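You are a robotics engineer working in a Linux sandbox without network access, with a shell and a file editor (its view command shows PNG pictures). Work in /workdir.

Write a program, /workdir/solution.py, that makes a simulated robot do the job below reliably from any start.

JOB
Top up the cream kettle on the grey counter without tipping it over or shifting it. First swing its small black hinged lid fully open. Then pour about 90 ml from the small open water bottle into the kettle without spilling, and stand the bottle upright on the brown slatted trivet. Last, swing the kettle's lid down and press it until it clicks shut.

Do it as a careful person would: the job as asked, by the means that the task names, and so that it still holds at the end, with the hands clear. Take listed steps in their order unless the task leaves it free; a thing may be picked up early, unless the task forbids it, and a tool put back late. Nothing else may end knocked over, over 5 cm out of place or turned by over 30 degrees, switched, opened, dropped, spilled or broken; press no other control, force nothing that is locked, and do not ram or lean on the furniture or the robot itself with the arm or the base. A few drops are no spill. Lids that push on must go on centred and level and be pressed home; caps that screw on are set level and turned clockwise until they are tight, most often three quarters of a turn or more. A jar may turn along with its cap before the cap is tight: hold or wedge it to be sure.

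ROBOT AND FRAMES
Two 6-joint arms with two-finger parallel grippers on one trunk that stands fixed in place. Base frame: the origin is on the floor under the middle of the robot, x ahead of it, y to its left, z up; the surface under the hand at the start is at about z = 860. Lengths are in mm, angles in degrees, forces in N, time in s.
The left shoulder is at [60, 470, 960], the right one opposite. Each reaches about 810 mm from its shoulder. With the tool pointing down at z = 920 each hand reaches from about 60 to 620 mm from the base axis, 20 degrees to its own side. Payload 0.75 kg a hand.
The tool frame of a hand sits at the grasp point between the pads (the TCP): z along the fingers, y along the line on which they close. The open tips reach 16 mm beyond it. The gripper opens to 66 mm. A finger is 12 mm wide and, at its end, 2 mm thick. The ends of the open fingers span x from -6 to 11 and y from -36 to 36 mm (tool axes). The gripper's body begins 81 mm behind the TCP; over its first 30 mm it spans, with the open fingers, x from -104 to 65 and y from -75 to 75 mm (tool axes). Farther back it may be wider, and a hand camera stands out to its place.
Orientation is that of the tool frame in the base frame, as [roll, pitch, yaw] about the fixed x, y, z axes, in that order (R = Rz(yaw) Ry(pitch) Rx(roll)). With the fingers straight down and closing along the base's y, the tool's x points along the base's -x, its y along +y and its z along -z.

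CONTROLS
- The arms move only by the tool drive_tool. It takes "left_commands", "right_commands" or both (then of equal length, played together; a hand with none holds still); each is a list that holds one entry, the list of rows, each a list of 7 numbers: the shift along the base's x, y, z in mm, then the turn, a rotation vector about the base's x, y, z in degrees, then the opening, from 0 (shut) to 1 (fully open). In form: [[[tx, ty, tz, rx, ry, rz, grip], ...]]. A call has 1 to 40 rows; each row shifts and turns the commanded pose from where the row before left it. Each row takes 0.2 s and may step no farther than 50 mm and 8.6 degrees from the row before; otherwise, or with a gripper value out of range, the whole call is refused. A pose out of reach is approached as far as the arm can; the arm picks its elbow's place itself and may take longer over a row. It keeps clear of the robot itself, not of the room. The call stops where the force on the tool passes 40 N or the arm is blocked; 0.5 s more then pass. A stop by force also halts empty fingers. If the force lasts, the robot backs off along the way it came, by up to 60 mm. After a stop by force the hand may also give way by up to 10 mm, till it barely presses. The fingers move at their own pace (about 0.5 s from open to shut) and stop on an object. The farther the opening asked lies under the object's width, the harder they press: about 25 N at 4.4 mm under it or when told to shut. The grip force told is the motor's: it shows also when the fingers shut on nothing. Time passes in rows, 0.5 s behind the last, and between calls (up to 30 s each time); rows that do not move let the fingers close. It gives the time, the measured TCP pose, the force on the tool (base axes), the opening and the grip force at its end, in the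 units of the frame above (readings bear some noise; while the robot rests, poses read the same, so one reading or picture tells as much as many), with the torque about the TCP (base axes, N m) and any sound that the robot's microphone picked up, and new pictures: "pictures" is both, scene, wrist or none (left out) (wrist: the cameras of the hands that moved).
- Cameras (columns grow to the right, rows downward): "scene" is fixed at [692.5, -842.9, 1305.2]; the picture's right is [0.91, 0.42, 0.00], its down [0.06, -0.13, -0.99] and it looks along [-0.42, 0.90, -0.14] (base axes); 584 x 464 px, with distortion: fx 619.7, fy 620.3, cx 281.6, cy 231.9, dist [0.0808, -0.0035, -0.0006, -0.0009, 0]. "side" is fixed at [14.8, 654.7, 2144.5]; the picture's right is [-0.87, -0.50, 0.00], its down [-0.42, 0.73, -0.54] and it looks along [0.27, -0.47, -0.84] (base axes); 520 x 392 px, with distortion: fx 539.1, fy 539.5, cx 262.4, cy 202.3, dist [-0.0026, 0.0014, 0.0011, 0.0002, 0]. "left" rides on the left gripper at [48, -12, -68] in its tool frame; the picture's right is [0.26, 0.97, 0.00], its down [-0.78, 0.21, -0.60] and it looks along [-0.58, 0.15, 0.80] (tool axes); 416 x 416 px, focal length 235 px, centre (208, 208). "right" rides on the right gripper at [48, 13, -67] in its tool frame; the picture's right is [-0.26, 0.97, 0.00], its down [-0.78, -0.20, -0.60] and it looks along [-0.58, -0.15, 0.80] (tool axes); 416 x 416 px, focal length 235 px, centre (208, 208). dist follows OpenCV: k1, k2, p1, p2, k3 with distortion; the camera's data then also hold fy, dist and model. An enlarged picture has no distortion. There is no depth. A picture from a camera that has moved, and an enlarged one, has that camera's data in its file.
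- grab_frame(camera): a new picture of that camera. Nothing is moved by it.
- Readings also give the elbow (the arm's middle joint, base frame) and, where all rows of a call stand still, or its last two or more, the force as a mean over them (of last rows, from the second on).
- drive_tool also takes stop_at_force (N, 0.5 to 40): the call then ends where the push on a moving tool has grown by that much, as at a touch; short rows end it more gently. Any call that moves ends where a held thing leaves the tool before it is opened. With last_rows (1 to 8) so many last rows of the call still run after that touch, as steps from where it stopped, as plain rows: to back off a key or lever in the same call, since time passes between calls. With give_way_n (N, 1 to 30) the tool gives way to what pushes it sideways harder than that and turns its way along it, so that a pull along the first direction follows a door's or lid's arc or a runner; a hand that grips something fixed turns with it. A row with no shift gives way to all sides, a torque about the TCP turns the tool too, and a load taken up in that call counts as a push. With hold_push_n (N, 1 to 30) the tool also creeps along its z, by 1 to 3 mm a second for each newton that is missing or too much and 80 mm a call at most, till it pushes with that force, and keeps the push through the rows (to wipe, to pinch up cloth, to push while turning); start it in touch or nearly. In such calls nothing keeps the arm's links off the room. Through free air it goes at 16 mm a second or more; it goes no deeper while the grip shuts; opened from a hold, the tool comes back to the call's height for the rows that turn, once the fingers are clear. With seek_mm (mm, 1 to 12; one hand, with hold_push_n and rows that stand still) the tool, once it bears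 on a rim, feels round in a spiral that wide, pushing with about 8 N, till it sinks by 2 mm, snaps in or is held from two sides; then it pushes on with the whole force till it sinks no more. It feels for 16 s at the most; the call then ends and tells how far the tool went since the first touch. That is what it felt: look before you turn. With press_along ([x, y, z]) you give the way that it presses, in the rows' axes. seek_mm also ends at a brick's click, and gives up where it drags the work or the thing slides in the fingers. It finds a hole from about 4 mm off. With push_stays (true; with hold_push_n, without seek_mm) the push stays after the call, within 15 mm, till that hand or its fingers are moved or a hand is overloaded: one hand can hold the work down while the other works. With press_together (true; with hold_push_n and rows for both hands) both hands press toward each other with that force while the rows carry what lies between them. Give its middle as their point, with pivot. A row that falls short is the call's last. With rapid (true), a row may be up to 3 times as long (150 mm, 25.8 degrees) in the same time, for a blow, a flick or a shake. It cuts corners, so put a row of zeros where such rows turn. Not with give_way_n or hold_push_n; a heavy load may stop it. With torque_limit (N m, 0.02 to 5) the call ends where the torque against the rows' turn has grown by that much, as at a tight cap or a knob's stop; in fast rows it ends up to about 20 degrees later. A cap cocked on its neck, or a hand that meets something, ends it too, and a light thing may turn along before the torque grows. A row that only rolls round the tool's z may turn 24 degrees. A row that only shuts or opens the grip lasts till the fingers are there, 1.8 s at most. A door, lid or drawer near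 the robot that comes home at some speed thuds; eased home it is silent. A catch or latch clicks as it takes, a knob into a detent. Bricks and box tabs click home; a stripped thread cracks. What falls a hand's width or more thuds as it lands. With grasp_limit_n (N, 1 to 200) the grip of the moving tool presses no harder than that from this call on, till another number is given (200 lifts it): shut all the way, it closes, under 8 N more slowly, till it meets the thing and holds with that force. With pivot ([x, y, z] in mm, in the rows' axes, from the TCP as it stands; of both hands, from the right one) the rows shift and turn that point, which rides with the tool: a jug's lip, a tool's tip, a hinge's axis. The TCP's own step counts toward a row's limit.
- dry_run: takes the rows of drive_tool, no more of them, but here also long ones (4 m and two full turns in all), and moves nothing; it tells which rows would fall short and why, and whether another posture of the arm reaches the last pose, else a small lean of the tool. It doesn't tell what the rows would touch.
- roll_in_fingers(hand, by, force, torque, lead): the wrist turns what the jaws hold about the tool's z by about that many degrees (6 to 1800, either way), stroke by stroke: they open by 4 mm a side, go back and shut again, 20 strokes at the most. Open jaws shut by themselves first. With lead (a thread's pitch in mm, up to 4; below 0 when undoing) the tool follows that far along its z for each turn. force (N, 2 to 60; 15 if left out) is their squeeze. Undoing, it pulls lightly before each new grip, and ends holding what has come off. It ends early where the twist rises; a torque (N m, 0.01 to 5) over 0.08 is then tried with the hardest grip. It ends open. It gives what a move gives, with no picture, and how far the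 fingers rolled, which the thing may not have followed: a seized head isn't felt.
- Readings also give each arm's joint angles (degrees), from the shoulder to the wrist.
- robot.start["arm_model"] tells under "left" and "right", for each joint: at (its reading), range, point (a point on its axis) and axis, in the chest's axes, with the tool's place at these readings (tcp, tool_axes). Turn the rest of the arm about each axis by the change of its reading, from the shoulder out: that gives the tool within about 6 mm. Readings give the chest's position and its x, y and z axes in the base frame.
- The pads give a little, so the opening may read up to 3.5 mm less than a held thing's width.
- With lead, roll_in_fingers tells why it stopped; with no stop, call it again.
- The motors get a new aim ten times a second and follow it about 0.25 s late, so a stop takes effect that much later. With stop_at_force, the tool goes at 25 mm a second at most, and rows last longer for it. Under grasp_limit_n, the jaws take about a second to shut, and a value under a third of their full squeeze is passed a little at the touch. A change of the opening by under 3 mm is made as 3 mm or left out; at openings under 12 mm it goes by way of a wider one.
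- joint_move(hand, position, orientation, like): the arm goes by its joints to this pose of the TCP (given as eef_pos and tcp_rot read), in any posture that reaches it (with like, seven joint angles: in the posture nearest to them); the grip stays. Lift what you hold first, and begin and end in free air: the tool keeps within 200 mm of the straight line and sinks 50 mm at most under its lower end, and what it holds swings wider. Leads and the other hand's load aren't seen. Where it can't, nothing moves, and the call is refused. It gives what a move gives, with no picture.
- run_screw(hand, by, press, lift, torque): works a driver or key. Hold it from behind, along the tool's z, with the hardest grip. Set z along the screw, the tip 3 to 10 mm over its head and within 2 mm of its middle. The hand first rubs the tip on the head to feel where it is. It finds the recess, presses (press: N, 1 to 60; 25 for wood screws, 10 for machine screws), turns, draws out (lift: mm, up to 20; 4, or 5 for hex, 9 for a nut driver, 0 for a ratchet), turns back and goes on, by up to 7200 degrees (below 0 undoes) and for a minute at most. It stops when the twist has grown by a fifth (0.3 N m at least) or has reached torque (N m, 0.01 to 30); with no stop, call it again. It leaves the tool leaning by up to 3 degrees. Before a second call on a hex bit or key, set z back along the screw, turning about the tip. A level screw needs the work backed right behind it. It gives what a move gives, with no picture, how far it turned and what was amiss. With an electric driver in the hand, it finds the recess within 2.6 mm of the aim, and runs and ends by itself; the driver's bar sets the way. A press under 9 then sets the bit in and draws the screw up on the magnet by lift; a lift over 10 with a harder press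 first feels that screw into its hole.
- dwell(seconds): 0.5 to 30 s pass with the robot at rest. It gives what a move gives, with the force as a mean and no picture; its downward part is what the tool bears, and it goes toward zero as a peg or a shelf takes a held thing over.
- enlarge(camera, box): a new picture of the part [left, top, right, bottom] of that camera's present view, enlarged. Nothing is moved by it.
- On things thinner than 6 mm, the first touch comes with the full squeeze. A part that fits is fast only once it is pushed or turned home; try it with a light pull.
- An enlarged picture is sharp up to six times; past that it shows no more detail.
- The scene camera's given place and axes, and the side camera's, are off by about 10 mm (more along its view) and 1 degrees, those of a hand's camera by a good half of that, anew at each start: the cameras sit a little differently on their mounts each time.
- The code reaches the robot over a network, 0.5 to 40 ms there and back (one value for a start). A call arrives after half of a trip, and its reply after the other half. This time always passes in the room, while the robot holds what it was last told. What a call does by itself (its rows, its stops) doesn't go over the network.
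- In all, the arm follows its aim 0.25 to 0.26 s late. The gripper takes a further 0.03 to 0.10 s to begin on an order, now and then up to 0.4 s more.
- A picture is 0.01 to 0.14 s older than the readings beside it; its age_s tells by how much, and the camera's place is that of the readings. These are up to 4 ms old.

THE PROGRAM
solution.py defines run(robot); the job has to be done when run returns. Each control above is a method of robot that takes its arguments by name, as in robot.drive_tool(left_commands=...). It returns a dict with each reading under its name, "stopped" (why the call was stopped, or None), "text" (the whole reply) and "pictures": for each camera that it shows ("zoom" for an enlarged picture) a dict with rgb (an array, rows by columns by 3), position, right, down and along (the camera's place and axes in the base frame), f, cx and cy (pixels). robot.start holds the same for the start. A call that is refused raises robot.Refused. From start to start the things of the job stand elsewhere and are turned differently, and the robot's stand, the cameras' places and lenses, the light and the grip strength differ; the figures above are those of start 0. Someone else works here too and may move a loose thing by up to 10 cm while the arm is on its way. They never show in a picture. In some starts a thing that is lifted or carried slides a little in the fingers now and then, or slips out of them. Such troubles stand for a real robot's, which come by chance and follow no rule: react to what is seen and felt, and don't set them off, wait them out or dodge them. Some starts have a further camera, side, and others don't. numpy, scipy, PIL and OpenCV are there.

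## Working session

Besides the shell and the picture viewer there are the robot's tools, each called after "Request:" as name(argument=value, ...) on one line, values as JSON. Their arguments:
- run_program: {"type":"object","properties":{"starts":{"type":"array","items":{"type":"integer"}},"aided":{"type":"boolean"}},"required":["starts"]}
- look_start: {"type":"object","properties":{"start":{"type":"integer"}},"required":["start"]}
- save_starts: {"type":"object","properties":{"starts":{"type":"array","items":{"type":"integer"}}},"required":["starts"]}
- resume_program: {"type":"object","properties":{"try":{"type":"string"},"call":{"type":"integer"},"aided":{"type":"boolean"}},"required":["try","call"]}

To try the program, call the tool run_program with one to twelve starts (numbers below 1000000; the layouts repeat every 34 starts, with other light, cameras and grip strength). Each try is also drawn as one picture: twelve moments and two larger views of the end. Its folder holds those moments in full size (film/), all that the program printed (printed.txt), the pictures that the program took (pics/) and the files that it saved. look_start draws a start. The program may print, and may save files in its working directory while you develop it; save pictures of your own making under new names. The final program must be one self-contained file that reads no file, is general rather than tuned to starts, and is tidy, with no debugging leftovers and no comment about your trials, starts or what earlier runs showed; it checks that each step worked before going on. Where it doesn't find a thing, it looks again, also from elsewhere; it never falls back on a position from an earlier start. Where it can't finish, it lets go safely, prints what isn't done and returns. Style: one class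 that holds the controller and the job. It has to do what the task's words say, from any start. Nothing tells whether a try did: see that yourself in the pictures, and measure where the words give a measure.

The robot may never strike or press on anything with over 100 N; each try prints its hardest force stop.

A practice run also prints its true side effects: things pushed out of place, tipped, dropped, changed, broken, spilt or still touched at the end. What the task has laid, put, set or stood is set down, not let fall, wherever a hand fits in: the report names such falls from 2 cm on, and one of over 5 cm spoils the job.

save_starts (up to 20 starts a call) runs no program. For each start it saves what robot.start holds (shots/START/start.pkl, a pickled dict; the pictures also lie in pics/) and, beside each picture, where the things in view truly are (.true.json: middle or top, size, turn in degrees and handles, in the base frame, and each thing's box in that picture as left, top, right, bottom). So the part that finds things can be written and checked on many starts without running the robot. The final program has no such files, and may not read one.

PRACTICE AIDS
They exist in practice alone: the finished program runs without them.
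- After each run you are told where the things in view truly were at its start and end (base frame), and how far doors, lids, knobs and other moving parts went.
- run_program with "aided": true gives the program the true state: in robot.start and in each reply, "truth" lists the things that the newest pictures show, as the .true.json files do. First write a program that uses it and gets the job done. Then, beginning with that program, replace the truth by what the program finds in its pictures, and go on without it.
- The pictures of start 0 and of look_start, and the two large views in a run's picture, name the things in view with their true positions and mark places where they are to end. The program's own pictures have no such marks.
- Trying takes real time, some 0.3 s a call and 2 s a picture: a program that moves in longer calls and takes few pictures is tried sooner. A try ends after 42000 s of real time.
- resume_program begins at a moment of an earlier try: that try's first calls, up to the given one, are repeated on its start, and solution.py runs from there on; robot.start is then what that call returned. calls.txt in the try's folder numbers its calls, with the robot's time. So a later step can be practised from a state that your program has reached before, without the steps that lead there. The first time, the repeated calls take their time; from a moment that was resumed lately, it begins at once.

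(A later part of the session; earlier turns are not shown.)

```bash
                      np.linspace(b1, c0, 9, endpoint=False), corner(c0, c, c1, 8), np.linspace(c1, d, 3)])


def knob_outline(eye):
    across = unit(np.cross(eye - KNOB, UP + vec(1e-6, 0, 0)))
    angles = around(16)[:, None]
    N = np.cos(angles) * across + np.sin(angles) * np.cross(across, unit(eye - KNOB))
    size = vec(11.7, 11.7, 4.0)
    P = KNOB + size * unit(size * N)
    behind = P + (P - eye) * ((P[:, 2] - 201) / np.maximum(eye[2] - P[:, 2], 1))[:, None]
    return P, N, np.full(16, DARK), (np.hypot(behind[:, 0], behind[:, 1]) > 64) & (N[:, 2] > -0.6)


def lid_outline(eye, angle):
    """The lid's edge and its knob, at this angle (kettle frame)."""
    R, t = lid_pose(angle)
    eye = R.T @ (eye - t)
    angles = np.radians(np.linspace(-135, 135, 46))
    P, outward = ring(58.5, 199.3, angles), ring(1, 0, angles)
    view = unit(eye - P)
    seen = (np.abs(view[:, 2]) > 0.3) & ((dot(view, outward) < 0) | ((angle > 20) & (P[:, 0] < 35)))
    parts = [crease(P, ring(1, 0, angles + np.pi / 2), outward, eye, DARK, seen)]
    P, N, kind, seen = joined(parts + [knob_outline(eye)] * bool(unit(eye - KNOB)[2] > -0.2))
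    return P @ R.T + t, N @ R.T, kind, seen


def kettle_outline(eye, lid=0.0):
    """lid is the lid's angle, or None to leave the lid out."""
    z = np.linspace(24, 164, 24)
    parts = [flanks(kettle_radius(z), z, kettle_radius(z + 0.5) - kettle_radius(z - 0.5), eye, LIGHT),
             hoop(79.0, 14.6, -0.08, eye, LIGHT, -1, around(60), 0.05),
             hoop(78.3, 0.6, 0.0, eye, DARK, -1, around(60), 0.05),
             hoop(59.8, 194.3, -0.1, eye, LIGHT, 1, np.radians(np.linspace(-125, 125, 44)), 0.05)]
    C = handle_curve()
    across = np.cross(unit(np.gradient(C, axis=0)), unit(C - eye))
    for N in (unit(across), -unit(across)):
        parts.append((C + 11.1 * N, N, np.full(len(C), DARK), np.linalg.norm(across, axis=1) > 0.5))
    z, gauge = np.linspace(28, 136, 12), math.radians(-101.7)
    for side, end in ((1, 142.2), (-1, 21.6)):
        angles = gauge + side * 12.4 / kettle_radius(z)
        P = ring(kettle_radius(z), z, angles)
        parts.append(crease(P, np.gradient(P, axis=0), side * ring(1, 0, angles + np.pi / 2), eye, DARK,
                            dot(unit(ring(1, 0.1, angles)), unit(eye - P)) > 0.3))
        parts.append(hoop(kettle_radius(end), end, -0.1, eye, DARK, side,
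                          gauge + vec(-8, 0, 8) / kettle_radius(end), 0.3))
    if lid is not None:
        parts.append(lid_outline(eye, lid))
    P, N, kind, seen = joined(parts)
    sight = P[:, None] + unit(eye - P)[:, None] * np.linspace(8, 260, 22)[:, None]
    inside = (np.abs(sight[..., 2] - 100) < 100) & (np.hypot(sight[..., 0], sight[..., 1]) < 76.5 - 0.1 * sight[..., 2])
    return P, N, kind, seen & ~inside.any(1)


def bottle_outline(eye):
    z = np.linspace(130, 154, 8)
    radius = partial(np.interp, xp=BOTTLE_Z, fp=BOTTLE_R)
    parts = [hoop(31.4, 116.8, 0, eye, ORANGE, -1, around(48)), hoop(31.0, 126.9, 0, eye, ORANGE, 1, around(48)),
             hoop(24.9, 155.4, -0.4, eye, ORANGE, -1, around(36)), hoop(23.2, 159.4, -0.4, eye, ORANGE, 1, around(36)),
             flanks(31.4, np.linspace(118, 125.5, 6), 0.0, eye, ORANGE),
             flanks(radius(z), z, (radius(z + 2) - radius(z - 2)) / 4, eye, DARK),
             hoop(29.0, -0.3, 0, eye, LINE, -1, around(36), 0.25)]
    angles = around(24)
    C = ring(15.4, 191.9, angles)
    across = np.cross(ring(1, 0, angles + np.pi / 2), unit(C - eye))
    N = unit(across) * np.where(dot(across, ring(1, 0, angles)) < 0, -1, 1)[:, None]
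    parts.append((C + 1.3 * N, N, np.full(24, ORANGE), np.linalg.norm(across, axis=1) > 0.2))
    return joined(parts)


# ---------------------------------------------------------------- pictures
# A view is a dict: a picture with its lens data, feature images, the camera's pose and a mask of the fingers.

def feature_images(rgb):
    smooth = cv2.GaussianBlur(np.asarray(rgb, np.float32), (0, 0), 0.7)
    grey = smooth.mean(2)
    return [grey, -grey, 1.3 * (smooth[..., 0] - smooth[..., 2]), 2.5 * (cv2.GaussianBlur(grey, (0, 0), 2.0) - grey)]


def sample(image, uv):
    flat = (np.reshape(uv, (-1, 2)) - 0.5).astype(np.float32)
    padded = np.pad(flat, ((0, -len(flat) % 1024), (0, 0))).reshape(-1, 1024, 2)
    values = cv2.remap(image, padded, None, cv2.INTER_LINEAR, borderMode=cv2.BORDER_REPLICATE)
    return values.reshape((-1,) + image.shape[2:])[:len(flat)].reshape(np.shape(uv)[:-1] + image.shape[2:])


def pixels(view, X):
    """Pixel positions of points given in the camera's frame."""
    return X[..., :2] / np.maximum(X[..., 2:], 1.0) * view["f"] + view["centre"]


def to_camera(view, P):
    return (P - view["eye"]) @ view["axes"]


def in_picture(view, uv):
    """Whether these pixels lie in the picture and are not covered by the fingers."""
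    height, width = view["free"].shape
    return ((uv > 3) & (uv < (width - 3, height - 3))).all(-1) & (sample(view["free"], uv) > 0.5)


def outline_in_view(view, model, R, t):
    """The visible outline of a model at pose R, t in the camera's frame: points, pixels, normals, kinds."""
    P, N, kind, seen = model(-R.T @ t)
    X = P @ R.T + t
    uv = pixels(view, X)
    seen = seen & (X[:, 2] > 15) & in_picture(view, uv)
    return X[seen], uv[seen], unit((N @ R.T)[seen, :2]), kind[seen]


def edge_strength(images, uv, normal, kind, width):
    """Contrast across edges at uv (points by trials by 2), positive where it is of the expected kind."""
    strength = np.zeros(uv.shape[:2], np.float32)
    for k in np.unique(kind):
        at, step = uv[kind == k], width * normal[kind == k, None]
        strength[kind == k] = (sample(images[k], at) if k == LINE else
                               sample(images[k], at - step) - sample(images[k], at + step))
    return strength


def slide_outline(view, model, R, t, reach):
    """Slides an outline over the picture by up to reach pixels; returns its best score and that pose."""
    X, uv, normal, kind = outline_in_view(view, model, R, t)
    if len(X) < 20:
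        return 0.0, R, t
    steps = np.linspace(-reach, reach, 2 * int(min(reach / 2, 16)) + 1)
    shifts, width = np.stack(grid(steps, steps), -1), max(steps[1] - steps[0], 2.0)
    images = [cv2.GaussianBlur(image, (0, 0), 0.6 * width) for image in view["images"]]
    score = np.tanh(edge_strength(images, uv[:, None] + shifts, normal, kind, width) / 25).mean(0)
    middle = (uv.mean(0) - view["centre"]) / view["f"]
    Q = swing(np.r_[middle, 1], np.r_[middle + shifts[score.argmax()] / view["f"], 1])
    return score.max(), Q @ R, Q @ t


def fit_outline(view, model, R, t, reaches, middle, slack=(4.0, 30.0)):
    """Fits a model's pose in the camera's frame to the edges within each of the reaches (pixels) in turn.

    slack is how far the first pose may be off (degrees, mm). The result holds the pose, its
    information matrix (turn about middle in radians, then shift) and the share of edges that match.
    """
    first_R, first_middle = R, R @ middle + t
    prior = np.diag(np.repeat([math.radians(slack[0]), slack[1]], 3) ** -2.0)
    for reach in reaches:
        X, uv, normal, kind = outline_in_view(view, model, R, t)
        if len(X) < 20:
            return None
        offsets = np.arange(-reach - 0.5, reach + 0.6, 0.5)
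        strength = edge_strength(view["images"], uv[:, None] + offsets[:, None] * normal[:, None], normal, kind, 1.0)
        inner = strength[:, 1:-1]
        peaks = (inner >= strength[:, :-2]) & (inner > strength[:, 2:]) & (inner > 3)
        merit = peaks * np.sqrt(np.abs(inner)) * np.exp(-0.5 * (offsets[1:-1] / reach) ** 2)
        best, rows = merit.argmax(1) + 1, np.arange(len(X))
        before, peak, after = (strength[rows, best + k] for k in (-1, 0, 1))
        trust = peaks.any(1) * np.clip(peak / 15, 0, 1)
        gap = offsets[best] + np.clip(0.25 * (before - after) / np.minimum(before - 2 * peak + after, -1e-6), -1, 1)
        centre = R @ middle + t
        pull = view["f"] / X[:, 2:] * np.c_[normal, -dot(normal, X[:, :2] / X[:, 2:])]
        J = np.c_[np.cross(X - centre, pull), pull]
        drift = np.r_[np.radians(to_rotvec(R @ first_R.T)), centre - first_middle]
        step, scale = np.zeros(6), max(0.5, reach / 4)
        for _ in range(5):
            weight = trust / (1 + ((gap - J @ step) / scale) ** 2) ** 2 / (2 * scale) ** 2
            information = J.T @ (J * weight[:, None])
            step = np.linalg.solve(information + prior, J.T @ (weight * gap) - prior @ drift)
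        R = from_rotvec(np.degrees(step[:3])) @ R
        t = centre + step[3:] - R @ middle
    matched = trust * (np.abs(gap - J @ step) < 2.2 * scale)
    return {"R": R, "t": t, "middle": middle, "information": information,
            "quality": float(matched.mean()), "support": float(matched.sum())}
E
cat > 30_ctl.py <<'E'


class KettleJob:
    """The controller for both arms, and the job."""

    def __init__(self, robot):
        self.robot = robot
        self.reading = dict(robot.start)
        self.random = np.random.default_rng(0)
        self.shoulder, self.command, self.mount = {}, {}, {}
        for hand in HANDS:
            self.shoulder[hand] = np.add(robot.start["chest position"], robot.start["arm_model"][hand]["point"][1])
            self.command[hand] = self.motor_angles(hand)
            p, R = self.read_pose(hand)
            picture = robot.start["pictures"][hand]
            axes = Rotation.from_matrix(np.c_[picture["right"], picture["down"], picture["along"]]).as_matrix()
            self.mount[hand] = (R.T @ axes, R.T @ (picture["position"] - p))
        self.home = dict(self.command)
        self.opening = {hand: FULL_OPENING for hand in HANDS}
        self.lag_trim = {hand: np.zeros((2, 6)) for hand in HANDS}
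        self.calibration = {hand: np.zeros(14) for hand in HANDS}
        self.sightings, self.places = [], []
        self.kettle = self.bottle = self.trivet = None      # x, y and yaw on the counter
        self.lid = 0.0
        self.held = None                                    # hand, and the bottle's pose in its tool frame
        self.sounds = ""

    # ------------------------------------------------------------ readings

    def call(self, name, **arguments):
        reply = getattr(self.robot, name)(**arguments)
        self.reading.update(reply)
        self.sounds += "".join(line for line in reply["text"].lower().splitlines() if "sound" in line)
        return reply

    def read_pose(self, hand):
        R = Rotation.from_euler("xyz", self.reading[hand + "_tcp_rot"], degrees=True).as_matrix()
        return np.array(self.reading[hand + "_eef_pos"], float), R

    def motor_angles(self, hand):
        """The joint readings, refined by the more finely read tool pose."""
        q = np.delete(self.reading[hand + "_joint angles"], 2) * JOINT_SIGN[hand]
        p, R = self.read_pose(hand)
        trial_p, trial_R = forward(self.shoulder[hand], q + np.vstack([np.zeros(6), 0.1 * np.eye(6)]))[:2]
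        error = np.c_[(p - trial_p) / 0.3, to_rotvec(R @ transpose(trial_R)) / 0.1]
        J = (error[0] - error[1:]).T / 0.1
        return q + np.linalg.solve(J.T @ J + np.eye(6) / 0.1 ** 2, J.T @ error[0])

    def payload(self, hand):
        return 0.17 if self.held and self.held[0] == hand else 0.0

    def joint_error(self, hand, q):
        """True joint angles less the motors' readings: fixed offsets, and yield under load."""
        values = self.calibration[hand]
        return values[:6] + np.r_[0, values[6:11]] * gravity_load(q, self.payload(hand))

    def angles(self, hand):
        q = self.motor_angles(hand)
        return q + self.joint_error(hand, q)

    def pose(self, hand):
        return forward(self.shoulder[hand], self.angles(hand))[:2]

    def solve(self, hand, p, R, branch=None):
        return inverse(self.shoulder[hand], p, R, np.sign(self.angles(hand)[4]) if branch is None else branch)

    @staticmethod
    def standing(place, height=0.0):
        return turn(2, place[2]), vec(place[0], place[1], COUNTER_Z + height)

    # ------------------------------------------------------------ moving

    def lag_band(self, hand, q):
        """By how much soft joints with friction rest beyond their command: after a rise, after a fall."""
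        load = gravity_load(q, self.payload(hand))
        sag = vec(0, 0.215, 0.11, 0.6, 0.4, 1.2) * load
        friction = vec(0.12, 0.55, 0.28, 0.15, 0.28, 0.12) + vec(0, 0.115, 0, 0, 0, 0) * np.abs(load)
        return np.array([sag - friction, sag + friction]) + self.lag_trim[hand]

    def send(self, hand, commands, speed, spin, rest=0, **options):
        """Drives the commanded joint angles through commands; speed and spin are per row."""
        points = [self.command[hand]]
        for q in commands:
            p, R = forward(self.shoulder[hand], np.array([points[-1], q]))[:2]
            count = max(np.linalg.norm(p[1] - p[0]) / speed, np.linalg.norm(to_rotvec(R[1] @ R[0].T)) / spin,
                        np.abs(q - points[-1]).max() / 10, 1)
            points += list(np.linspace(points[-1], q, int(count + 0.8) + 1)[1:])
        points += [points[-1]] * rest
        p, R = forward(self.shoulder[hand], np.array(points))[:2]
        rows = np.c_[np.diff(p, axis=0), to_rotvec(R[1:] @ transpose(R[:-1])),
                     np.full(len(p) - 1, self.opening[hand] / FULL_OPENING)]
        for first in range(0, len(rows), 40):
            stopped = self.call("drive_tool", **{hand + "_commands": [rows[first:first + 40].tolist()]}, **options)["stopped"]
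            if stopped:
                q = self.motor_angles(hand)
                self.command[hand] = q - self.lag_band(hand, q).mean(0)
                return stopped
        self.command[hand] = points[-1]
        return None

    def follow(self, hand, path, speed=20.0, spin=5.0, rest=0, learn=True, **options):
        """Takes the true joint angles through path, leading each joint by the lag that it will have."""
        start = here = self.motor_angles(hand)
        lag, commands, run = here - self.command[hand], [], np.zeros(6)
        for q in np.atleast_2d(path):
            q = q - self.joint_error(hand, q)
            band, step = self.lag_band(hand, q), q - here
            wanted = np.where(step > 0, band[0], band[1])
            lag = lag + np.clip(wanted - lag, -8 * np.abs(step), 8 * np.abs(step))
            run = np.where(step * run < 0, step, run + step)
            if not commands:
                commands.append(here - lag)
            commands.append(q - lag)
            here = q
        stopped = self.send(hand, commands, speed, spin, rest, **options)
        if learn and not stopped:
            now = self.motor_angles(hand)
            for j in np.flatnonzero((np.abs(run) > 0.5) & (np.abs(now - start) > 0.3)):
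                side = int(run[j] < 0)
                miss = now[j] - self.command[hand][j] - band[side, j]
                self.lag_trim[hand][side, j] = np.clip(self.lag_trim[hand][side, j] + 0.5 * miss, -1, 1)
        return stopped

    def settle(self, hand, q, within=1.0, tries=6):
        """Corrects the arm till the tool is within so many mm of its pose at q; returns what is left."""
        p, R = forward(self.shoulder[hand], q)[:2]
        for attempt in range(tries + 1):
            now_p, now_R = self.pose(hand)
            left = max(np.linalg.norm(p - now_p), 3 * np.linalg.norm(to_rotvec(R @ now_R.T)))
            if left < within or attempt == tries:
                return left
            now = self.motor_angles(hand)
            error, lag = q - self.angles(hand), now - self.command[hand]
            band = self.lag_band(hand, now)
            slack = np.where(error > 0, np.maximum(lag - band[0], 0), np.minimum(lag - band[1], 0))
            step = (error + np.clip(0.85 * slack, -10 * np.abs(error), 10 * np.abs(error))) * (np.abs(error) > 0.04)
            if self.send(hand, [self.command[hand] + step], 20, 5):
                return left

    def line(self, hand, p, R=None, step=10.0):
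        """Joint angles along the straight way from the present pose to p, R."""
        p0, R0 = self.pose(hand)
        twist = to_rotvec((R0 if R is None else R) @ R0.T)
        s = np.linspace(0, 1, int(max(np.linalg.norm(p - p0) / step, np.linalg.norm(twist) / 3)) + 2)[1:, None]
        path = self.solve(hand, p0 + s * (p - p0), from_rotvec(s * twist) @ R0)
        if joint_room(path).min() < -4.5 or np.abs(np.diff(np.vstack([self.angles(hand), path]), axis=0)).max() > 40:
            raise RuntimeError(f"the {hand} arm can't make a straight move that it needs")
        return path

    def set_opening(self, hand, opening, **options):
        self.opening[hand] = opening
        self.send(hand, [self.command[hand]], 20, 5, rest=2, **options)
        return self.reading[hand + "_opening"]

    def jump(self, hand, q):
        """A move by the joints, in pieces so that it keeps to the straight way between the joint angles."""
        start = self.motor_angles(hand)
        goal = q - self.joint_error(hand, q)
        band = self.lag_band(hand, goal)
        goal = goal - np.where(goal > start, band[0], band[1])
        for target in np.linspace(start, goal, int(np.abs(goal - start).max() / 70) + 2)[1:]:
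            p, R = forward(self.shoulder[hand], target)[:2]
            with warnings.catch_warnings():
                warnings.simplefilter("ignore")
                orientation = Rotation.from_matrix(R).as_euler("xyz", degrees=True)
            try:
                stopped = self.call("joint_move", hand=hand, position=p.tolist(), orientation=orientation.tolist(),
                                    like=np.insert(target * JOINT_SIGN[hand], 2, 0).tolist())["stopped"]
            except self.robot.Refused:
                return False
            if stopped:
                self.command[hand] = self.motor_angles(hand)
                return False
            self.command[hand] = target
        return np.abs(self.motor_angles(hand) - goal).max() < 8

    def route(self, start, goal, fits, sample_via):
        """Waypoints to goal, straight or by one or two vias, such that fits(a, b) holds for each leg."""
        if fits(start, goal):
            return [goal]
        firsts, lasts = [], []
        for attempt in range(300):
            via = sample_via(start + self.random.uniform(0, 1) * (goal - start), 0.3 + attempt / 120)
            reached, leads = fits(start, via), fits(via, goal)
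            if reached and leads:
                return [via, goal]
            for before, after in [(via, b) for b in lasts[:4] if reached] + [(a, via) for a in firsts[:4] if leads]:
                if attempt > 60 and fits(before, after):
                    return [before, after, goal]
            firsts += [via] * bool(reached)
            lasts += [via] * bool(leads)
        return None

    def travel(self, hand, goal, margin=28.0):
        """Takes an empty hand to the joint angles goal, round what is in the way."""
        def fits(a, b):
            path = np.linspace(a, b, int(np.abs(b - a).max() / 3) + 3)
            need = np.minimum.reduce([np.full(len(path), margin)] + [
                room - 1 + 0.5 * np.abs(path - end).max(1) for end, room in zip(ends, rooms)])
            return joint_room(b) >= -4 and (self.clearance(hand, path) > need).all()

        def sample_via(q, spread):
            return q + spread * self.random.normal(size=6) * vec(25, 20, 25, 40, 30, 40) - vec(0, 10, 0, 0, 0, 0)

        for _ in range(3):
            ends = np.array([self.angles(hand), goal])
            rooms = self.clearance(hand, ends)
            waypoints = self.route(*ends, fits, sample_via)
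            if waypoints and all(self.jump(hand, q) for q in waypoints):
                return True
        return False

    # ------------------------------------------------------------ collision model

    def spheres(self, hand, q, opening=None, held=None):
        """Centres (..., n, 3) and radii of spheres round fingers, held bottle, hand and arm; and the
        index at which the hand's own begin."""
        p, R, elbow, wrist = forward(self.shoulder[hand], q)
        fingers, body = hand_spheres(self.opening[hand] if opening is None else opening)
        if held is not None:
            z = vec(22, 45, 70, 95, 120, 138, 155, 172, 186, 198)
            load = np.c_[held[1] + z[:, None] * held[0][:, 2], np.maximum(np.interp(z, BOTTLE_Z, BOTTLE_R) + 1, 17)]
            fingers = np.vstack([fingers, load])
        local = np.vstack([fingers, body])
        s = np.linspace(0, 0.85, 7)[:, None]
        centres = [p[..., None, :] + local[:, :3] @ transpose(R),
                   elbow[..., None, :] + s * (wrist - elbow)[..., None, :],
                   elbow[..., None, :] + s[1:5] * (self.shoulder[hand] - elbow)[..., None, :]]
        return np.concatenate(centres, -2), np.r_[local[:, 3], np.full(11, 34.0)], len(fingers)

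    def obstacle_distance(self, P, skip=(), lid=None, bottle=None):
        distance = np.full(P.shape[:-1], 999.0) if "room" in skip else room_distance(P)
        if self.kettle is not None and "kettle" not in skip:
            R, t = self.standing(self.kettle)
            local = (P - t) @ R
            distance = np.minimum(distance, kettle_distance(local))
            if "lid" not in skip:
                distance = np.minimum(distance, lid_distance(local, self.lid if lid is None else lid, "knob" not in skip))
        bottle = self.bottle if bottle is None else bottle
        if bottle is not None and "bottle" not in skip:
            distance = np.minimum(distance, bottle_distance(P - self.standing(bottle)[1]))
        return distance

    def clearance(self, hand, q, opening=None, held=None, skip=(), lid=None, bottle=None):
        """The least gap between an arm at joint angles q (..., 6) and everything else."""
        if held is None and self.held and self.held[0] == hand:
            held = self.held[1:]
        centres, radii, body = self.spheres(hand, np.nan_to_num(q), opening, held)
        gaps = self.obstacle_distance(centres, skip, lid, bottle) - radii
        own = centres[..., :-11, :] - self.shoulder[hand]
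        base = solid_distance(np.hypot(own[..., 0], own[..., 1]) - 75, own[..., 2] - 60) - radii[:-11]
        links = np.linalg.norm(centres[..., body:-1 - 11, None, :] - centres[..., None, -11:-6, :], axis=-1)
        gap = np.minimum.reduce([gaps.min(-1), base.min(-1), (links - radii[body:-12, None]).min((-1, -2)) - 10])
        if "arm" not in skip:
            other = OTHER[hand]
            theirs, their_radii, _ = self.spheres(other, self.angles(other), None,
                                                  self.held[1:] if self.held and self.held[0] == other else None)
            theirs, their_radii = theirs[::2], their_radii[::2]
            apart = np.linalg.norm(centres[..., ::2, None, :] - theirs, axis=-1) - radii[::2, None] - their_radii
            gap = np.minimum(gap, apart.min((-1, -2)) - 30)
        return np.where(np.isfinite(q).all(-1), gap, -99.0)
E
cat > 40_see.py <<'E'

    # ------------------------------------------------------------ seeing and calibrating

    def camera_pose(self, hand, q, load, values):
        """The camera's axes and place for motor angles q, under calibration values (..., 14)."""
        yielding = np.concatenate([0 * values[..., :1], values[..., 6:11]], -1) * load
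        p, R = forward(self.shoulder[hand], q + values[..., :6] + yielding)[:2]
        axes, eye = self.mount[hand]
        skew, tips = from_rotvec(values[..., 11:]), vec(PAD_X, 0, 10)
        return R @ skew @ axes, p + apply(R, tips + apply(skew, eye - tips))

    def make_view(self, hand, picture):
        q = self.motor_angles(hand)
        view = {"hand": hand, "q": q, "load": gravity_load(q, self.payload(hand)), "rgb": picture["rgb"],
                "f": picture["f"], "centre": vec(picture["cx"], picture["cy"]), "images": feature_images(picture["rgb"]),
                "free": np.ones(picture["rgb"].shape[:2], np.float32)}
        axes, eye = self.mount[hand]
        y = self.reading[hand + "_opening"] / 2
        for side in (1, -1):
            corners = np.array([(x, side * (y + out), z) for x, out, z in (
                (-4, -1.5, 18), (9.5, -1.5, 18), (9.5, 4, 18), (-25, 2, -45), (-25, 30, -45), (24, 2, -45), (24, 30, -45))])
            hull = cv2.convexHull(np.round(pixels(view, (corners - eye) @ axes)).astype(np.int32))
            cv2.fillConvexPoly(view["free"], hull, 0.0)
        return self.place_view(view)

    def place_view(self, view):
        hand = view["hand"]
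        view["axes"], view["eye"] = self.camera_pose(hand, view["q"], view["load"], self.calibration[hand])
        return view

    def snapshot(self, hand, target=None, radius=None):
        """A new view from a hand; with a target, enlarged to a ball of that radius round it."""
        if target is not None:
            full = self.robot.start["pictures"][hand]
            q = self.motor_angles(hand)
            axes, eye = self.camera_pose(hand, q, gravity_load(q, self.payload(hand)), self.calibration[hand])
            X, size = (target - eye) @ axes, full["rgb"].shape[0]
            half = max(full["f"] * radius * np.linalg.norm(X) / max(X[2], 1.0) ** 2, size / 12)
            if half < 0.42 * size:
                middle = np.clip(X[:2] / X[2] * full["f"] + (full["cx"], full["cy"]), half, size - half)
                box = [int(round(v)) for v in np.r_[middle - half, middle + half]]
                return self.make_view(hand, self.call("enlarge", camera=hand, box=box)["pictures"]["zoom"])
        return self.make_view(hand, self.call("grab_frame", camera=hand)["pictures"][hand])

    def calibrate_mount(self, hand, pictures):
        """Finds where the camera truly sits on the hand from the open fingers in its pictures."""
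        blend = dict(pictures[0], rgb=np.mean([picture["rgb"] for picture in pictures], 0))
        view = self.make_view(hand, blend)
        view["free"][:] = 1
        axes, eye = self.mount[hand]
        R, t = axes.T, -axes.T @ eye
        X, _, normal, kind = outline_in_view(view, finger_outline, R, t)
        steps = np.arange(-20, 21, 2)
        shifts = np.stack(grid(steps, steps, steps), -1)
        images = [cv2.GaussianBlur(image, (0, 0), 1.5) for image in view["images"]]
        score = np.tanh(edge_strength(images, pixels(view, X[:, None] + shifts), normal, kind, 3.0) / 30).mean(0)
        fit = fit_outline(view, finger_outline, R, t + shifts[score.argmax()], (6, 5, 4, 3, 2, 2), vec(0, 0, 10), (0.4, 8))
        if fit is None or fit["quality"] < 0.6:
            return False
        self.mount[hand] = (fit["R"].T, -fit["R"].T @ fit["t"])
        return True

    def thing_model(self, thing):
        """Outline model and middle of the kettle or the bottle."""
        if thing == "kettle":
            return partial(kettle_outline, lid=self.lid), 120 * UP
        return bottle_outline, 125 * UP

    def match(self, view, thing, R, t, doubt):
        """Fits a thing that is expected at the base-frame pose R, t, give or take doubt mm."""
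        model, middle = self.thing_model(thing)
        R, t = view["axes"].T @ R, to_camera(view, t)
        scale = view["f"] / max((R @ middle + t)[2], 40.0)
        _, R, t = slide_outline(view, model, R, t, max(doubt * scale, 4.0))
        wide = float(np.clip(0.25 * doubt * scale, 4, 10))
        fit = fit_outline(view, model, R, t, (wide, wide, 0.7 * wide, 4, 3, 3, 2, 2), middle)
        return fit if fit and fit["quality"] > 0.5 and fit["support"] > 40 else None

    @staticmethod
    def seen_pose(view, fit):
        return view["axes"] @ fit["R"], view["axes"] @ fit["t"] + view["eye"]

    def sighting_error(self, sighting, values, place):
        """Seen less expected pose of a standing thing, for stacked calibration values and places."""
        view, fit = sighting["view"], sighting["fit"]
        axes, eye = self.camera_pose(view["hand"], view["q"], view["load"], values)
        R = transpose(axes) @ turn(2, place[:, 2])
        middle = apply(transpose(axes), np.c_[place[:, :2], np.full(len(place), COUNTER_Z)] + fit["middle"] - eye)
        twist = (np.radians(to_rotvec(fit["R"] @ transpose(R))) if sighting["thing"] == "kettle"
                 else np.cross(R[..., 2], fit["R"][:, 2]))
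        return np.c_[twist, fit["R"] @ fit["middle"] + fit["t"] - middle]

    def record(self, view, thing, fit, moved):
        """Adds a sighting of a standing thing, at a new place if it may have moved, and adjusts all estimates."""
        earlier = [s["place"] for s in self.sightings if s["thing"] == thing]
        if moved or not earlier:
            R, t = self.seen_pose(view, fit)
            self.places.append(np.r_[(R @ fit["middle"] + t)[:2], heading(R[:, 0]) if thing == "kettle" else 0.0])
        centre = fit["R"] @ fit["middle"] + fit["t"]
        wobble = np.vstack([np.eye(3), np.cross(np.eye(3), centre + HAND_LENGTH * UP).T]) * math.radians(0.15)
        noise = wobble @ wobble.T + np.diag([math.radians(0.25) ** 2] * 3 + [0.7 ** 2] * 3)
        weight = np.linalg.inv(np.linalg.inv(fit["information"] + 1e-6 * np.eye(6)) + noise)
        self.sightings.append({"view": {key: view[key] for key in ("hand", "q", "load")}, "thing": thing, "fit": fit,
                               "weight": weight, "place": len(self.places) - 1 if moved or not earlier else earlier[-1]})
        self.adjust()
        self.place_view(view)
        setattr(self, thing, self.places[self.sightings[-1]["place"]])

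    def adjust(self):
        """Robust least squares over all sightings for both arms' calibration and the things' places."""
        spread = np.r_[0.8, 0.8, 1.0, 3.0, 2.0, 3.0, 0.08, 0.12, 0.5, 0.6, 1.5, 0.3, 0.3, 0.3]
        prior = np.r_[spread ** -2, spread ** -2, np.zeros(3 * len(self.places))]
        x = np.concatenate([self.calibration[hand] for hand in HANDS] + self.places)
        for round_ in range(6):
            H, g = np.diag(prior + 1e-4), -prior * x
            for sighting in self.sightings:
                columns = np.r_[14 * HANDS.index(sighting["view"]["hand"]) + np.arange(14),
                                28 + 3 * sighting["place"] + np.arange(3)]
                trials = x[columns] + np.vstack([np.zeros(17), 1e-3 * np.eye(17)])
                errors = self.sighting_error(sighting, trials[:, :14], trials[:, 14:])
                J = (errors[1:] - errors[0]).T / 1e-3
                sighting["misfit"] = errors[0] @ sighting["weight"] @ errors[0]
                W = sighting["weight"] / (1 + sighting["misfit"] / (400 if round_ < 2 else 20))
                H[np.ix_(columns, columns)] += J.T @ W @ J
                g[columns] -= J.T @ W @ errors[0]
            x = x + np.linalg.solve(H, g)
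        self.calibration = {hand: x[14 * i:14 * i + 14] for i, hand in enumerate(HANDS)}
        self.places = list(x[28:].reshape(-1, 3))
        for thing in ("kettle", "bottle"):
            latest = [s["place"] for s in self.sightings if s["thing"] == thing]
            if latest and getattr(self, thing) is not None:
                setattr(self, thing, self.places[latest[-1]])

    def viewpoints(self, hand, target, distances, elevations, azimuths=None, rolls=(-30, 0, 30), margin=35.0):
        """Joint angles from which a hand's camera looks at target with nothing in between, and its places."""
        if azimuths is None:
            azimuths = heading(self.shoulder[hand] - target) + np.arange(-90, 91, 15)
        distance, elevation, azimuth, roll, branch = grid(distances, elevations, azimuths, rolls, (1, -1))
        along = -direction(azimuth, elevation)
        eye = target - distance[:, None] * along
        down = unit(UP - along * along[:, 2:])
        axes, offset = self.mount[hand]
        R = np.stack([np.cross(down, along), down, along], -1) @ turn(2, roll) @ turn(0, -6.0) @ axes.T
        q = self.solve(hand, eye - apply(R, offset), R, branch)
        good = (joint_room(q) > 3) & (np.abs(q[:, 4]) > 12)
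        q, eye = q[good], eye[good]
        good = self.clearance(hand, q) > margin if len(q) else np.zeros(0, bool)
        return q[good], eye[good]
E
cat > /workdir/dev/build.sh <<'E'
#!/bin/bash
# usage: build.sh [extra dev files...]  (class parts, then run(), then dev overrides)
cd /workdir; cat src/[0-9]*.py "$@" > solution.py; python3 -m py_compile solution.py && rm -rf __pycache__ && wc -l solution.py
E
chmod +x /workdir/dev/build.sh
cat > /workdir/dev/dbg.py <<'E'


import pickle, sys
np.set_printoptions(suppress=True, linewidth=200, precision=2)
class Dev(KettleJob):
    def __init__(self, robot):
        self.log = []; self.txt = open('dev.txt', 'w'); self.ncall = 0
        super().__init__(robot)
        self.T = {}
        for t in robot.start.get('truth', []): self.T.setdefault(t['name'], t)
    def say(self, *a): print('[%d %.0fs]' % (self.ncall, self.reading['t']), *a, file=self.txt, flush=True)
    def call(self, name, **k):
        self.ncall += 1
        try: r = super().call(name, **k)
        except self.robot.Refused as e:
            self.say('REFUSED', name, e); raise
        if r['stopped']: self.say('STOP', name, r['stopped'])
        for l in r['text'].splitlines():
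            if not l.startswith(('t:', 'left', 'right', 'chest', 'taken')) and l.strip(): self.say('TEXT', l[:200])
        for t in r.get('truth') or []: self.T[t['name']] = t
        return r
    def make_view(self, hand, picture):
        v = super().make_view(hand, picture)
        self.log.append(dict(n=self.ncall, pic=picture, view={k: x for k, x in v.items() if k not in ('images', 'free', 'rgb')}, mount=self.mount[hand], op=self.reading[hand + '_opening'],
            T={k: self.T.get(k) for k in ('kettle', 'kettle lid', 'small water bottle', 'metal trivet')}, kettle=self.kettle, bottle=self.bottle, lid=self.lid, held=self.held, tag=getattr(self, 'tag', '')))
        return v
    def true_places(self):
        T = self.T
        return vec(*T['kettle lid']['pivot'][:2], 0) + vec(*(-58 * direction(T['kettle']['yaw']))[:2], T['kettle']['yaw']), vec(*T['small water bottle']['centre'][:2], 0), vec(*T['metal trivet']['centre'][:2], T['metal trivet']['yaw'])
    def state(self, h):
        r = self.reading
        return 'F %s T %s op %.1f gf %.1f' % (r[h + '_wrist_force'], r[h + '_wrist_torque'], r[h + '_opening'], r[h + '_grip_force'])
    def save(self): pickle.dump(self.log, open('log.pkl', 'wb'))
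    def aided_setup(self, hands=HANDS, n=4):
        self.kettle, self.bottle, self.trivet = self.true_places(); truth = self.true_places()
        for h in hands:
            self.say(h, 'mount', self.calibrate_mount(h, [self.robot.start['pictures'][h]]), self.mount[h][1])
            done = []
            for i in range(n):
                thing = 'kettle' if i % 2 == 0 or h == 'right' else 'bottle'
                tg = self.standing(getattr(self, thing), 120)[1]
                q, eye = self.viewpoints(h, tg, (260, 330, 420), (20, 35, 50, 65), rolls=(-50, -25, 0, 25, 50), margin=50)
                d = np.min([np.linalg.norm((q - a) * vec(1, 1, 1, 1, 1, .5), axis=1) for a in done], 0) if done else 0
                q = q[np.argmax(np.minimum(d, 70) - 0.15 * np.abs(q - self.angles(h)).sum(1))]; done.append(q)
                ok = self.travel(h, q); v = self.snapshot(h)
                for th in ('kettle', 'bottle'):
                    f = self.match(v, th, *self.standing(getattr(self, th)), 35 if i == 0 else 20)
                    if f:
                        self.record(v, th, f, False)
                        self.say(h, ok, th, 'q %.2f n %d mis %.1f' % (f['quality'], f['support'], self.sightings[-1]['misfit']), self.kettle - truth[0], (self.bottle - truth[1])[:2])
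            self.say(self.calibration[h])
            if h != hands[-1]: self.travel(h, self.home[h])
E
cat > /workdir/dev/x1.py <<'E'
def run(robot):
    d = Dev(robot)
    try:
        d.aided_setup(); h = 'right'
        Rk, tk = d.standing(d.kettle)
        # closing axis along the hinge, lean about the hinge and sideways
        lean, side, flip, br = grid(np.arange(-30, 41, 5), np.arange(-30, 31, 5), (0, 180), (1, -1))
        ang = np.linspace(0, 82, 12)
        RL, tL = lid_pose(ang); knob = (apply(RL, KNOB) + tL) @ Rk.T + tk
        R0 = Rk @ turn(1, lean) @ turn(0, side) @ turn(2, flip) @ turn(1, 180.)
        R = R0[:, None] @ np.eye(3); R = Rk @ turn(1, 0.45 * ang)[None] @ Rk.T @ R
        P = knob[None] - apply(R, vec(PAD_X, 0, 9))
        q = d.solve(h, P, R, br[:, None]); ok = (joint_room(q).min(1) > 3) & (np.abs(np.diff(q, axis=1)).max((1, 2)) < 20)
        cl = np.full(len(q), -99.); cl[ok] = d.clearance(h, q[ok], opening=23, skip=('knob',), lid=ang[None, :, None]).min(1)
        i = np.argmax(np.minimum(cl, 6) - 0.3 * np.abs(side) - 0.02 * np.abs(lean) - 100 * ~ok); d.say('plan', lean[i], side[i], flip[i], br[i], cl[i])
        R0 = R[i, 0]; pre = d.solve(h, P[i, 0] - 55 * R0[:, 2], R0, br[i]); d.say(d.travel(h, pre), d.settle(h, pre))
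        v = d.snapshot(h); f = d.match(v, 'kettle', Rk, tk, 10); Rs, ts = d.seen_pose(v, f)
        delta = Rs @ KNOB + ts - knob[0]; d.say('near', f['quality'], f['support'], delta, to_rotvec(Rs @ Rk.T))
        d.set_opening(h, 45); path = d.line(h, P[i, 0] + delta, R0); d.follow(h, path, speed=8); d.say('at knob', d.settle(h, path[-1]), d.state(h))
        d.snapshot(h); d.set_opening(h, 0); d.say(d.state(h)); d.snapshot(h)
        for a in (2, 4, 6, 8, 12, 18, 26, 34, 42, 50, 58, 66, 74, 78, 82, 85):
            RL, tL = lid_pose(a); R = Rk @ turn(1, .45 * a) @ Rk.T @ R0; p = Rk @ (RL @ KNOB + tL) + tk + delta - R @ vec(PAD_X, 0, 9)
            d.follow(h, d.solve(h, p, R), speed=6, learn=a > 15)
            r = d.call('grab_frame', camera='scene') if a in (2, 4, 8, 18, 42, 66, 78, 82, 85) else None
            d.say(a, (d.pose(h)[0] - p) @ Rk, d.state(h), r and (d.T['kettle lid']['now'], d.T['kettle']['centre'], d.T['kettle']['tilt']))
        d.snapshot(h); d.set_opening(h, 45); d.follow(h, d.line(h, p - 70 * R[:, 2])); d.call('dwell', seconds=5); d.call('grab_frame', camera='scene'); d.snapshot(h)
        d.say(d.T['kettle lid']['now'], d.T['kettle']['centre'], d.T['kettle']['yaw'])
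    finally: d.save()
E
cd /workdir; dev/build.sh dev/dbg.py dev/x1.py
```

```text
940 solution.py
```

Request:
run_program(starts=[13], aided=true)

```text
start 13: the program crashed; ended at 23 s after 22 calls; force stops 0; side effects: none; picture: runs/008_start13/film.png
truly, at the start (base frame, mm): kettle lid middle [395.0, -136.0, 1059.0], turned to -0.0 degrees (shut 0.0, open 82.0); small water bottle middle [459.0, 32.0, 964.0], turned 1.0 degrees; kettle middle [369.0, -147.0, 958.0], turned -156.0 degrees; metal trivet middle [399.0, 201.0, 864.0], turned 37.0 degrees; paper cup middle [360.0, 550.0, 890.0], turned 0.0 degrees; bottle cap middle [500.0, 685.0, 1159.0], turned -10.0 degrees; plastic beaker middle [500.0, 685.0, 1145.0], turned 5.0 degrees; tall water bottle middle [500.0, 685.0, 1006.0], turned -10.0 degrees; coffee cup middle [526.0, -610.0, 888.0], turned -110.0 degrees; left hot plate heat dial middle [603.0, -435.0, 903.0], turned to 210.0 degrees (shut 210.0, open 0.0); bottle cap middle [535.0, 800.0, 1174.0], turned -40.0 degrees; coffee pot middle [489.0, -772.0, 918.0], turned -110.0 degrees; bottle cap middle [550.0, 280.0, 867.0], turned 0.0 degrees; grey-capped bottle middle [535.0, 800.0, 1014.0], turned -40.0 degrees; right hot plate heat dial middle [603.0, -665.0, 903.0], turned to 210.0 degrees (shut 210.0, open 0.0)
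truly, at the end (base frame, mm): kettle lid middle [395.0, -136.0, 1059.0], turned to -0.0 degrees (shut 0.0, open 82.0); small water bottle middle [459.0, 32.0, 964.0], turned 1.0 degrees; kettle middle [369.0, -147.0, 958.0], turned -156.0 degrees; metal trivet middle [399.0, 201.0, 864.0], turned 37.0 degrees; paper cup middle [360.0, 550.0, 890.0], turned 0.0 degrees; bottle cap middle [500.0, 685.0, 1159.0], turned -10.0 degrees; plastic beaker middle [500.0, 685.0, 1145.0], turned 5.0 degrees; tall water bottle middle [500.0, 685.0, 1006.0], turned -10.0 degrees; kettle switch middle [308.0, -68.0, 882.0], turned to -0.0 degrees (shut 0.0, open 14.0); bottle cap middle [535.0, 800.0, 1174.0], turned -40.0 degrees; bottle cap middle [550.0, 280.0, 867.0], turned 0.0 degrees; grey-capped bottle middle [535.0, 800.0, 1014.0], turned -40.0 degrees
truly, parts that move: kettle lid turns from 0 (shut) to 82 (open) degrees: -0 at the start, -0 to -0 on the way, -0 at the end; left hot plate heat dial turns from 210 (shut) to 0 (open) degrees: 210 at the start, 210 to 210 on the way, 210 at the end; right hot plate heat dial turns from 210 (shut) to 0 (open) degrees: 210 at the start, 210 to 210 on the way, 210 at the end; kettle switch turns from 0 (shut) to 14 (open) degrees: -0 at the start, -0 to -0 on the way, -0 at the end
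Traceback (most recent call last):
  File "solution.py", line 928, in run
    R0 = R[i, 0]; pre = d.solve(h, P[i, 0] - 55 * R0[:, 2], R0, br[i]); d.say(d.travel(h, pre), d.settle(h, pre))
                                                                              ~~~~~~~~^^^^^^^^
  File "solution.py", line 659, in travel
    waypoints = self.route(*ends, fits, sample_via)
  File "solution.py", line 630, in route
    if fits(start, goal):
       ~~~~^^^^^^^^^^^^^
  File "solution.py", line 648, in fits
    path = np.linspace(a, b, int(np.abs(b - a).max() / 3) + 3)
                             ~~~^^^^^^^^^^^^^^^^^^^^^^^^^
ValueError: cannot convert float NaN to integer
```

```bash
cd /workdir; cat $(ls -d runs/* | tail -1)/dev.txt
```

```text
[0 0s] left mount True [ 46.35 -13.36 -72.01]
[2 2s] left True kettle q 0.81 n 190 mis 0.5 [ 0.38  9.29 -0.34] [0. 0.]
[2 2s] left True bottle q 0.90 n 43 mis 3.5 [ 1.64  0.9  -0.71] [-0.96 -2.47]
[4 4s] left True kettle q 0.65 n 48 mis 1.0 [-1.15 -0.63 -0.62] [-4.37 -3.44]
[4 4s] left True bottle q 0.88 n 119 mis 0.4 [-1.01 -0.88 -0.61] [-3.27 -3.88]
[7 7s] left True kettle q 0.82 n 183 mis 3.7 [-0.98 -1.07 -0.68] [-3.51 -3.72]
[7 7s] left True bottle q 0.74 n 53 mis 0.5 [-1.14 -1.34 -0.72] [-3.74 -3.8 ]
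[10 10s] left True kettle q 0.67 n 149 mis 2.8 [-1.46 -1.37 -0.86] [-3.93 -3.71]
[10 10s] left True bottle q 0.78 n 110 mis 1.8 [-1.44 -1.33 -0.84] [-4.19 -3.63]
[10 10s] [ 0.   -0.19  0.09 -1.19  0.42 -0.64 -0.   -0.    0.06  0.02 -0.3   0.1   0.02 -0.01]
[13 14s] right mount True [ 48.15  17.38 -65.39]
[15 16s] right True kettle q 0.68 n 124 mis 0.3 [ 3.77  1.89 -0.35] [-0.46  0.02]
[17 18s] right True kettle q 0.77 n 144 mis 2.8 [ 6.51  3.76 -0.13] [1.5  2.07]
[17 18s] right True bottle q 0.56 n 80 mis 2.0 [ 6.78  4.19 -0.04] [1.85 2.13]
[19 19s] right True kettle q 0.65 n 121 mis 3.5 [ 6.34  4.09 -0.11] [1.45 1.91]
[22 23s] right True kettle q 0.74 n 98 mis 1.9 [ 5.94  4.2  -0.18] [1.2  1.95]
[22 23s] right True bottle q 0.67 n 93 mis 1.3 [ 5.91  4.21 -0.18] [1.2  1.89]
[22 23s] [-0.17 -0.1  -0.23  1.11 -1.25 -2.94 -0.02 -0.03  0.37 -0.01  0.46 -0.05 -0.11 -0.02]
[22 23s] plan 0.0 0.0 180.0 1.0 5.250352292347571
```

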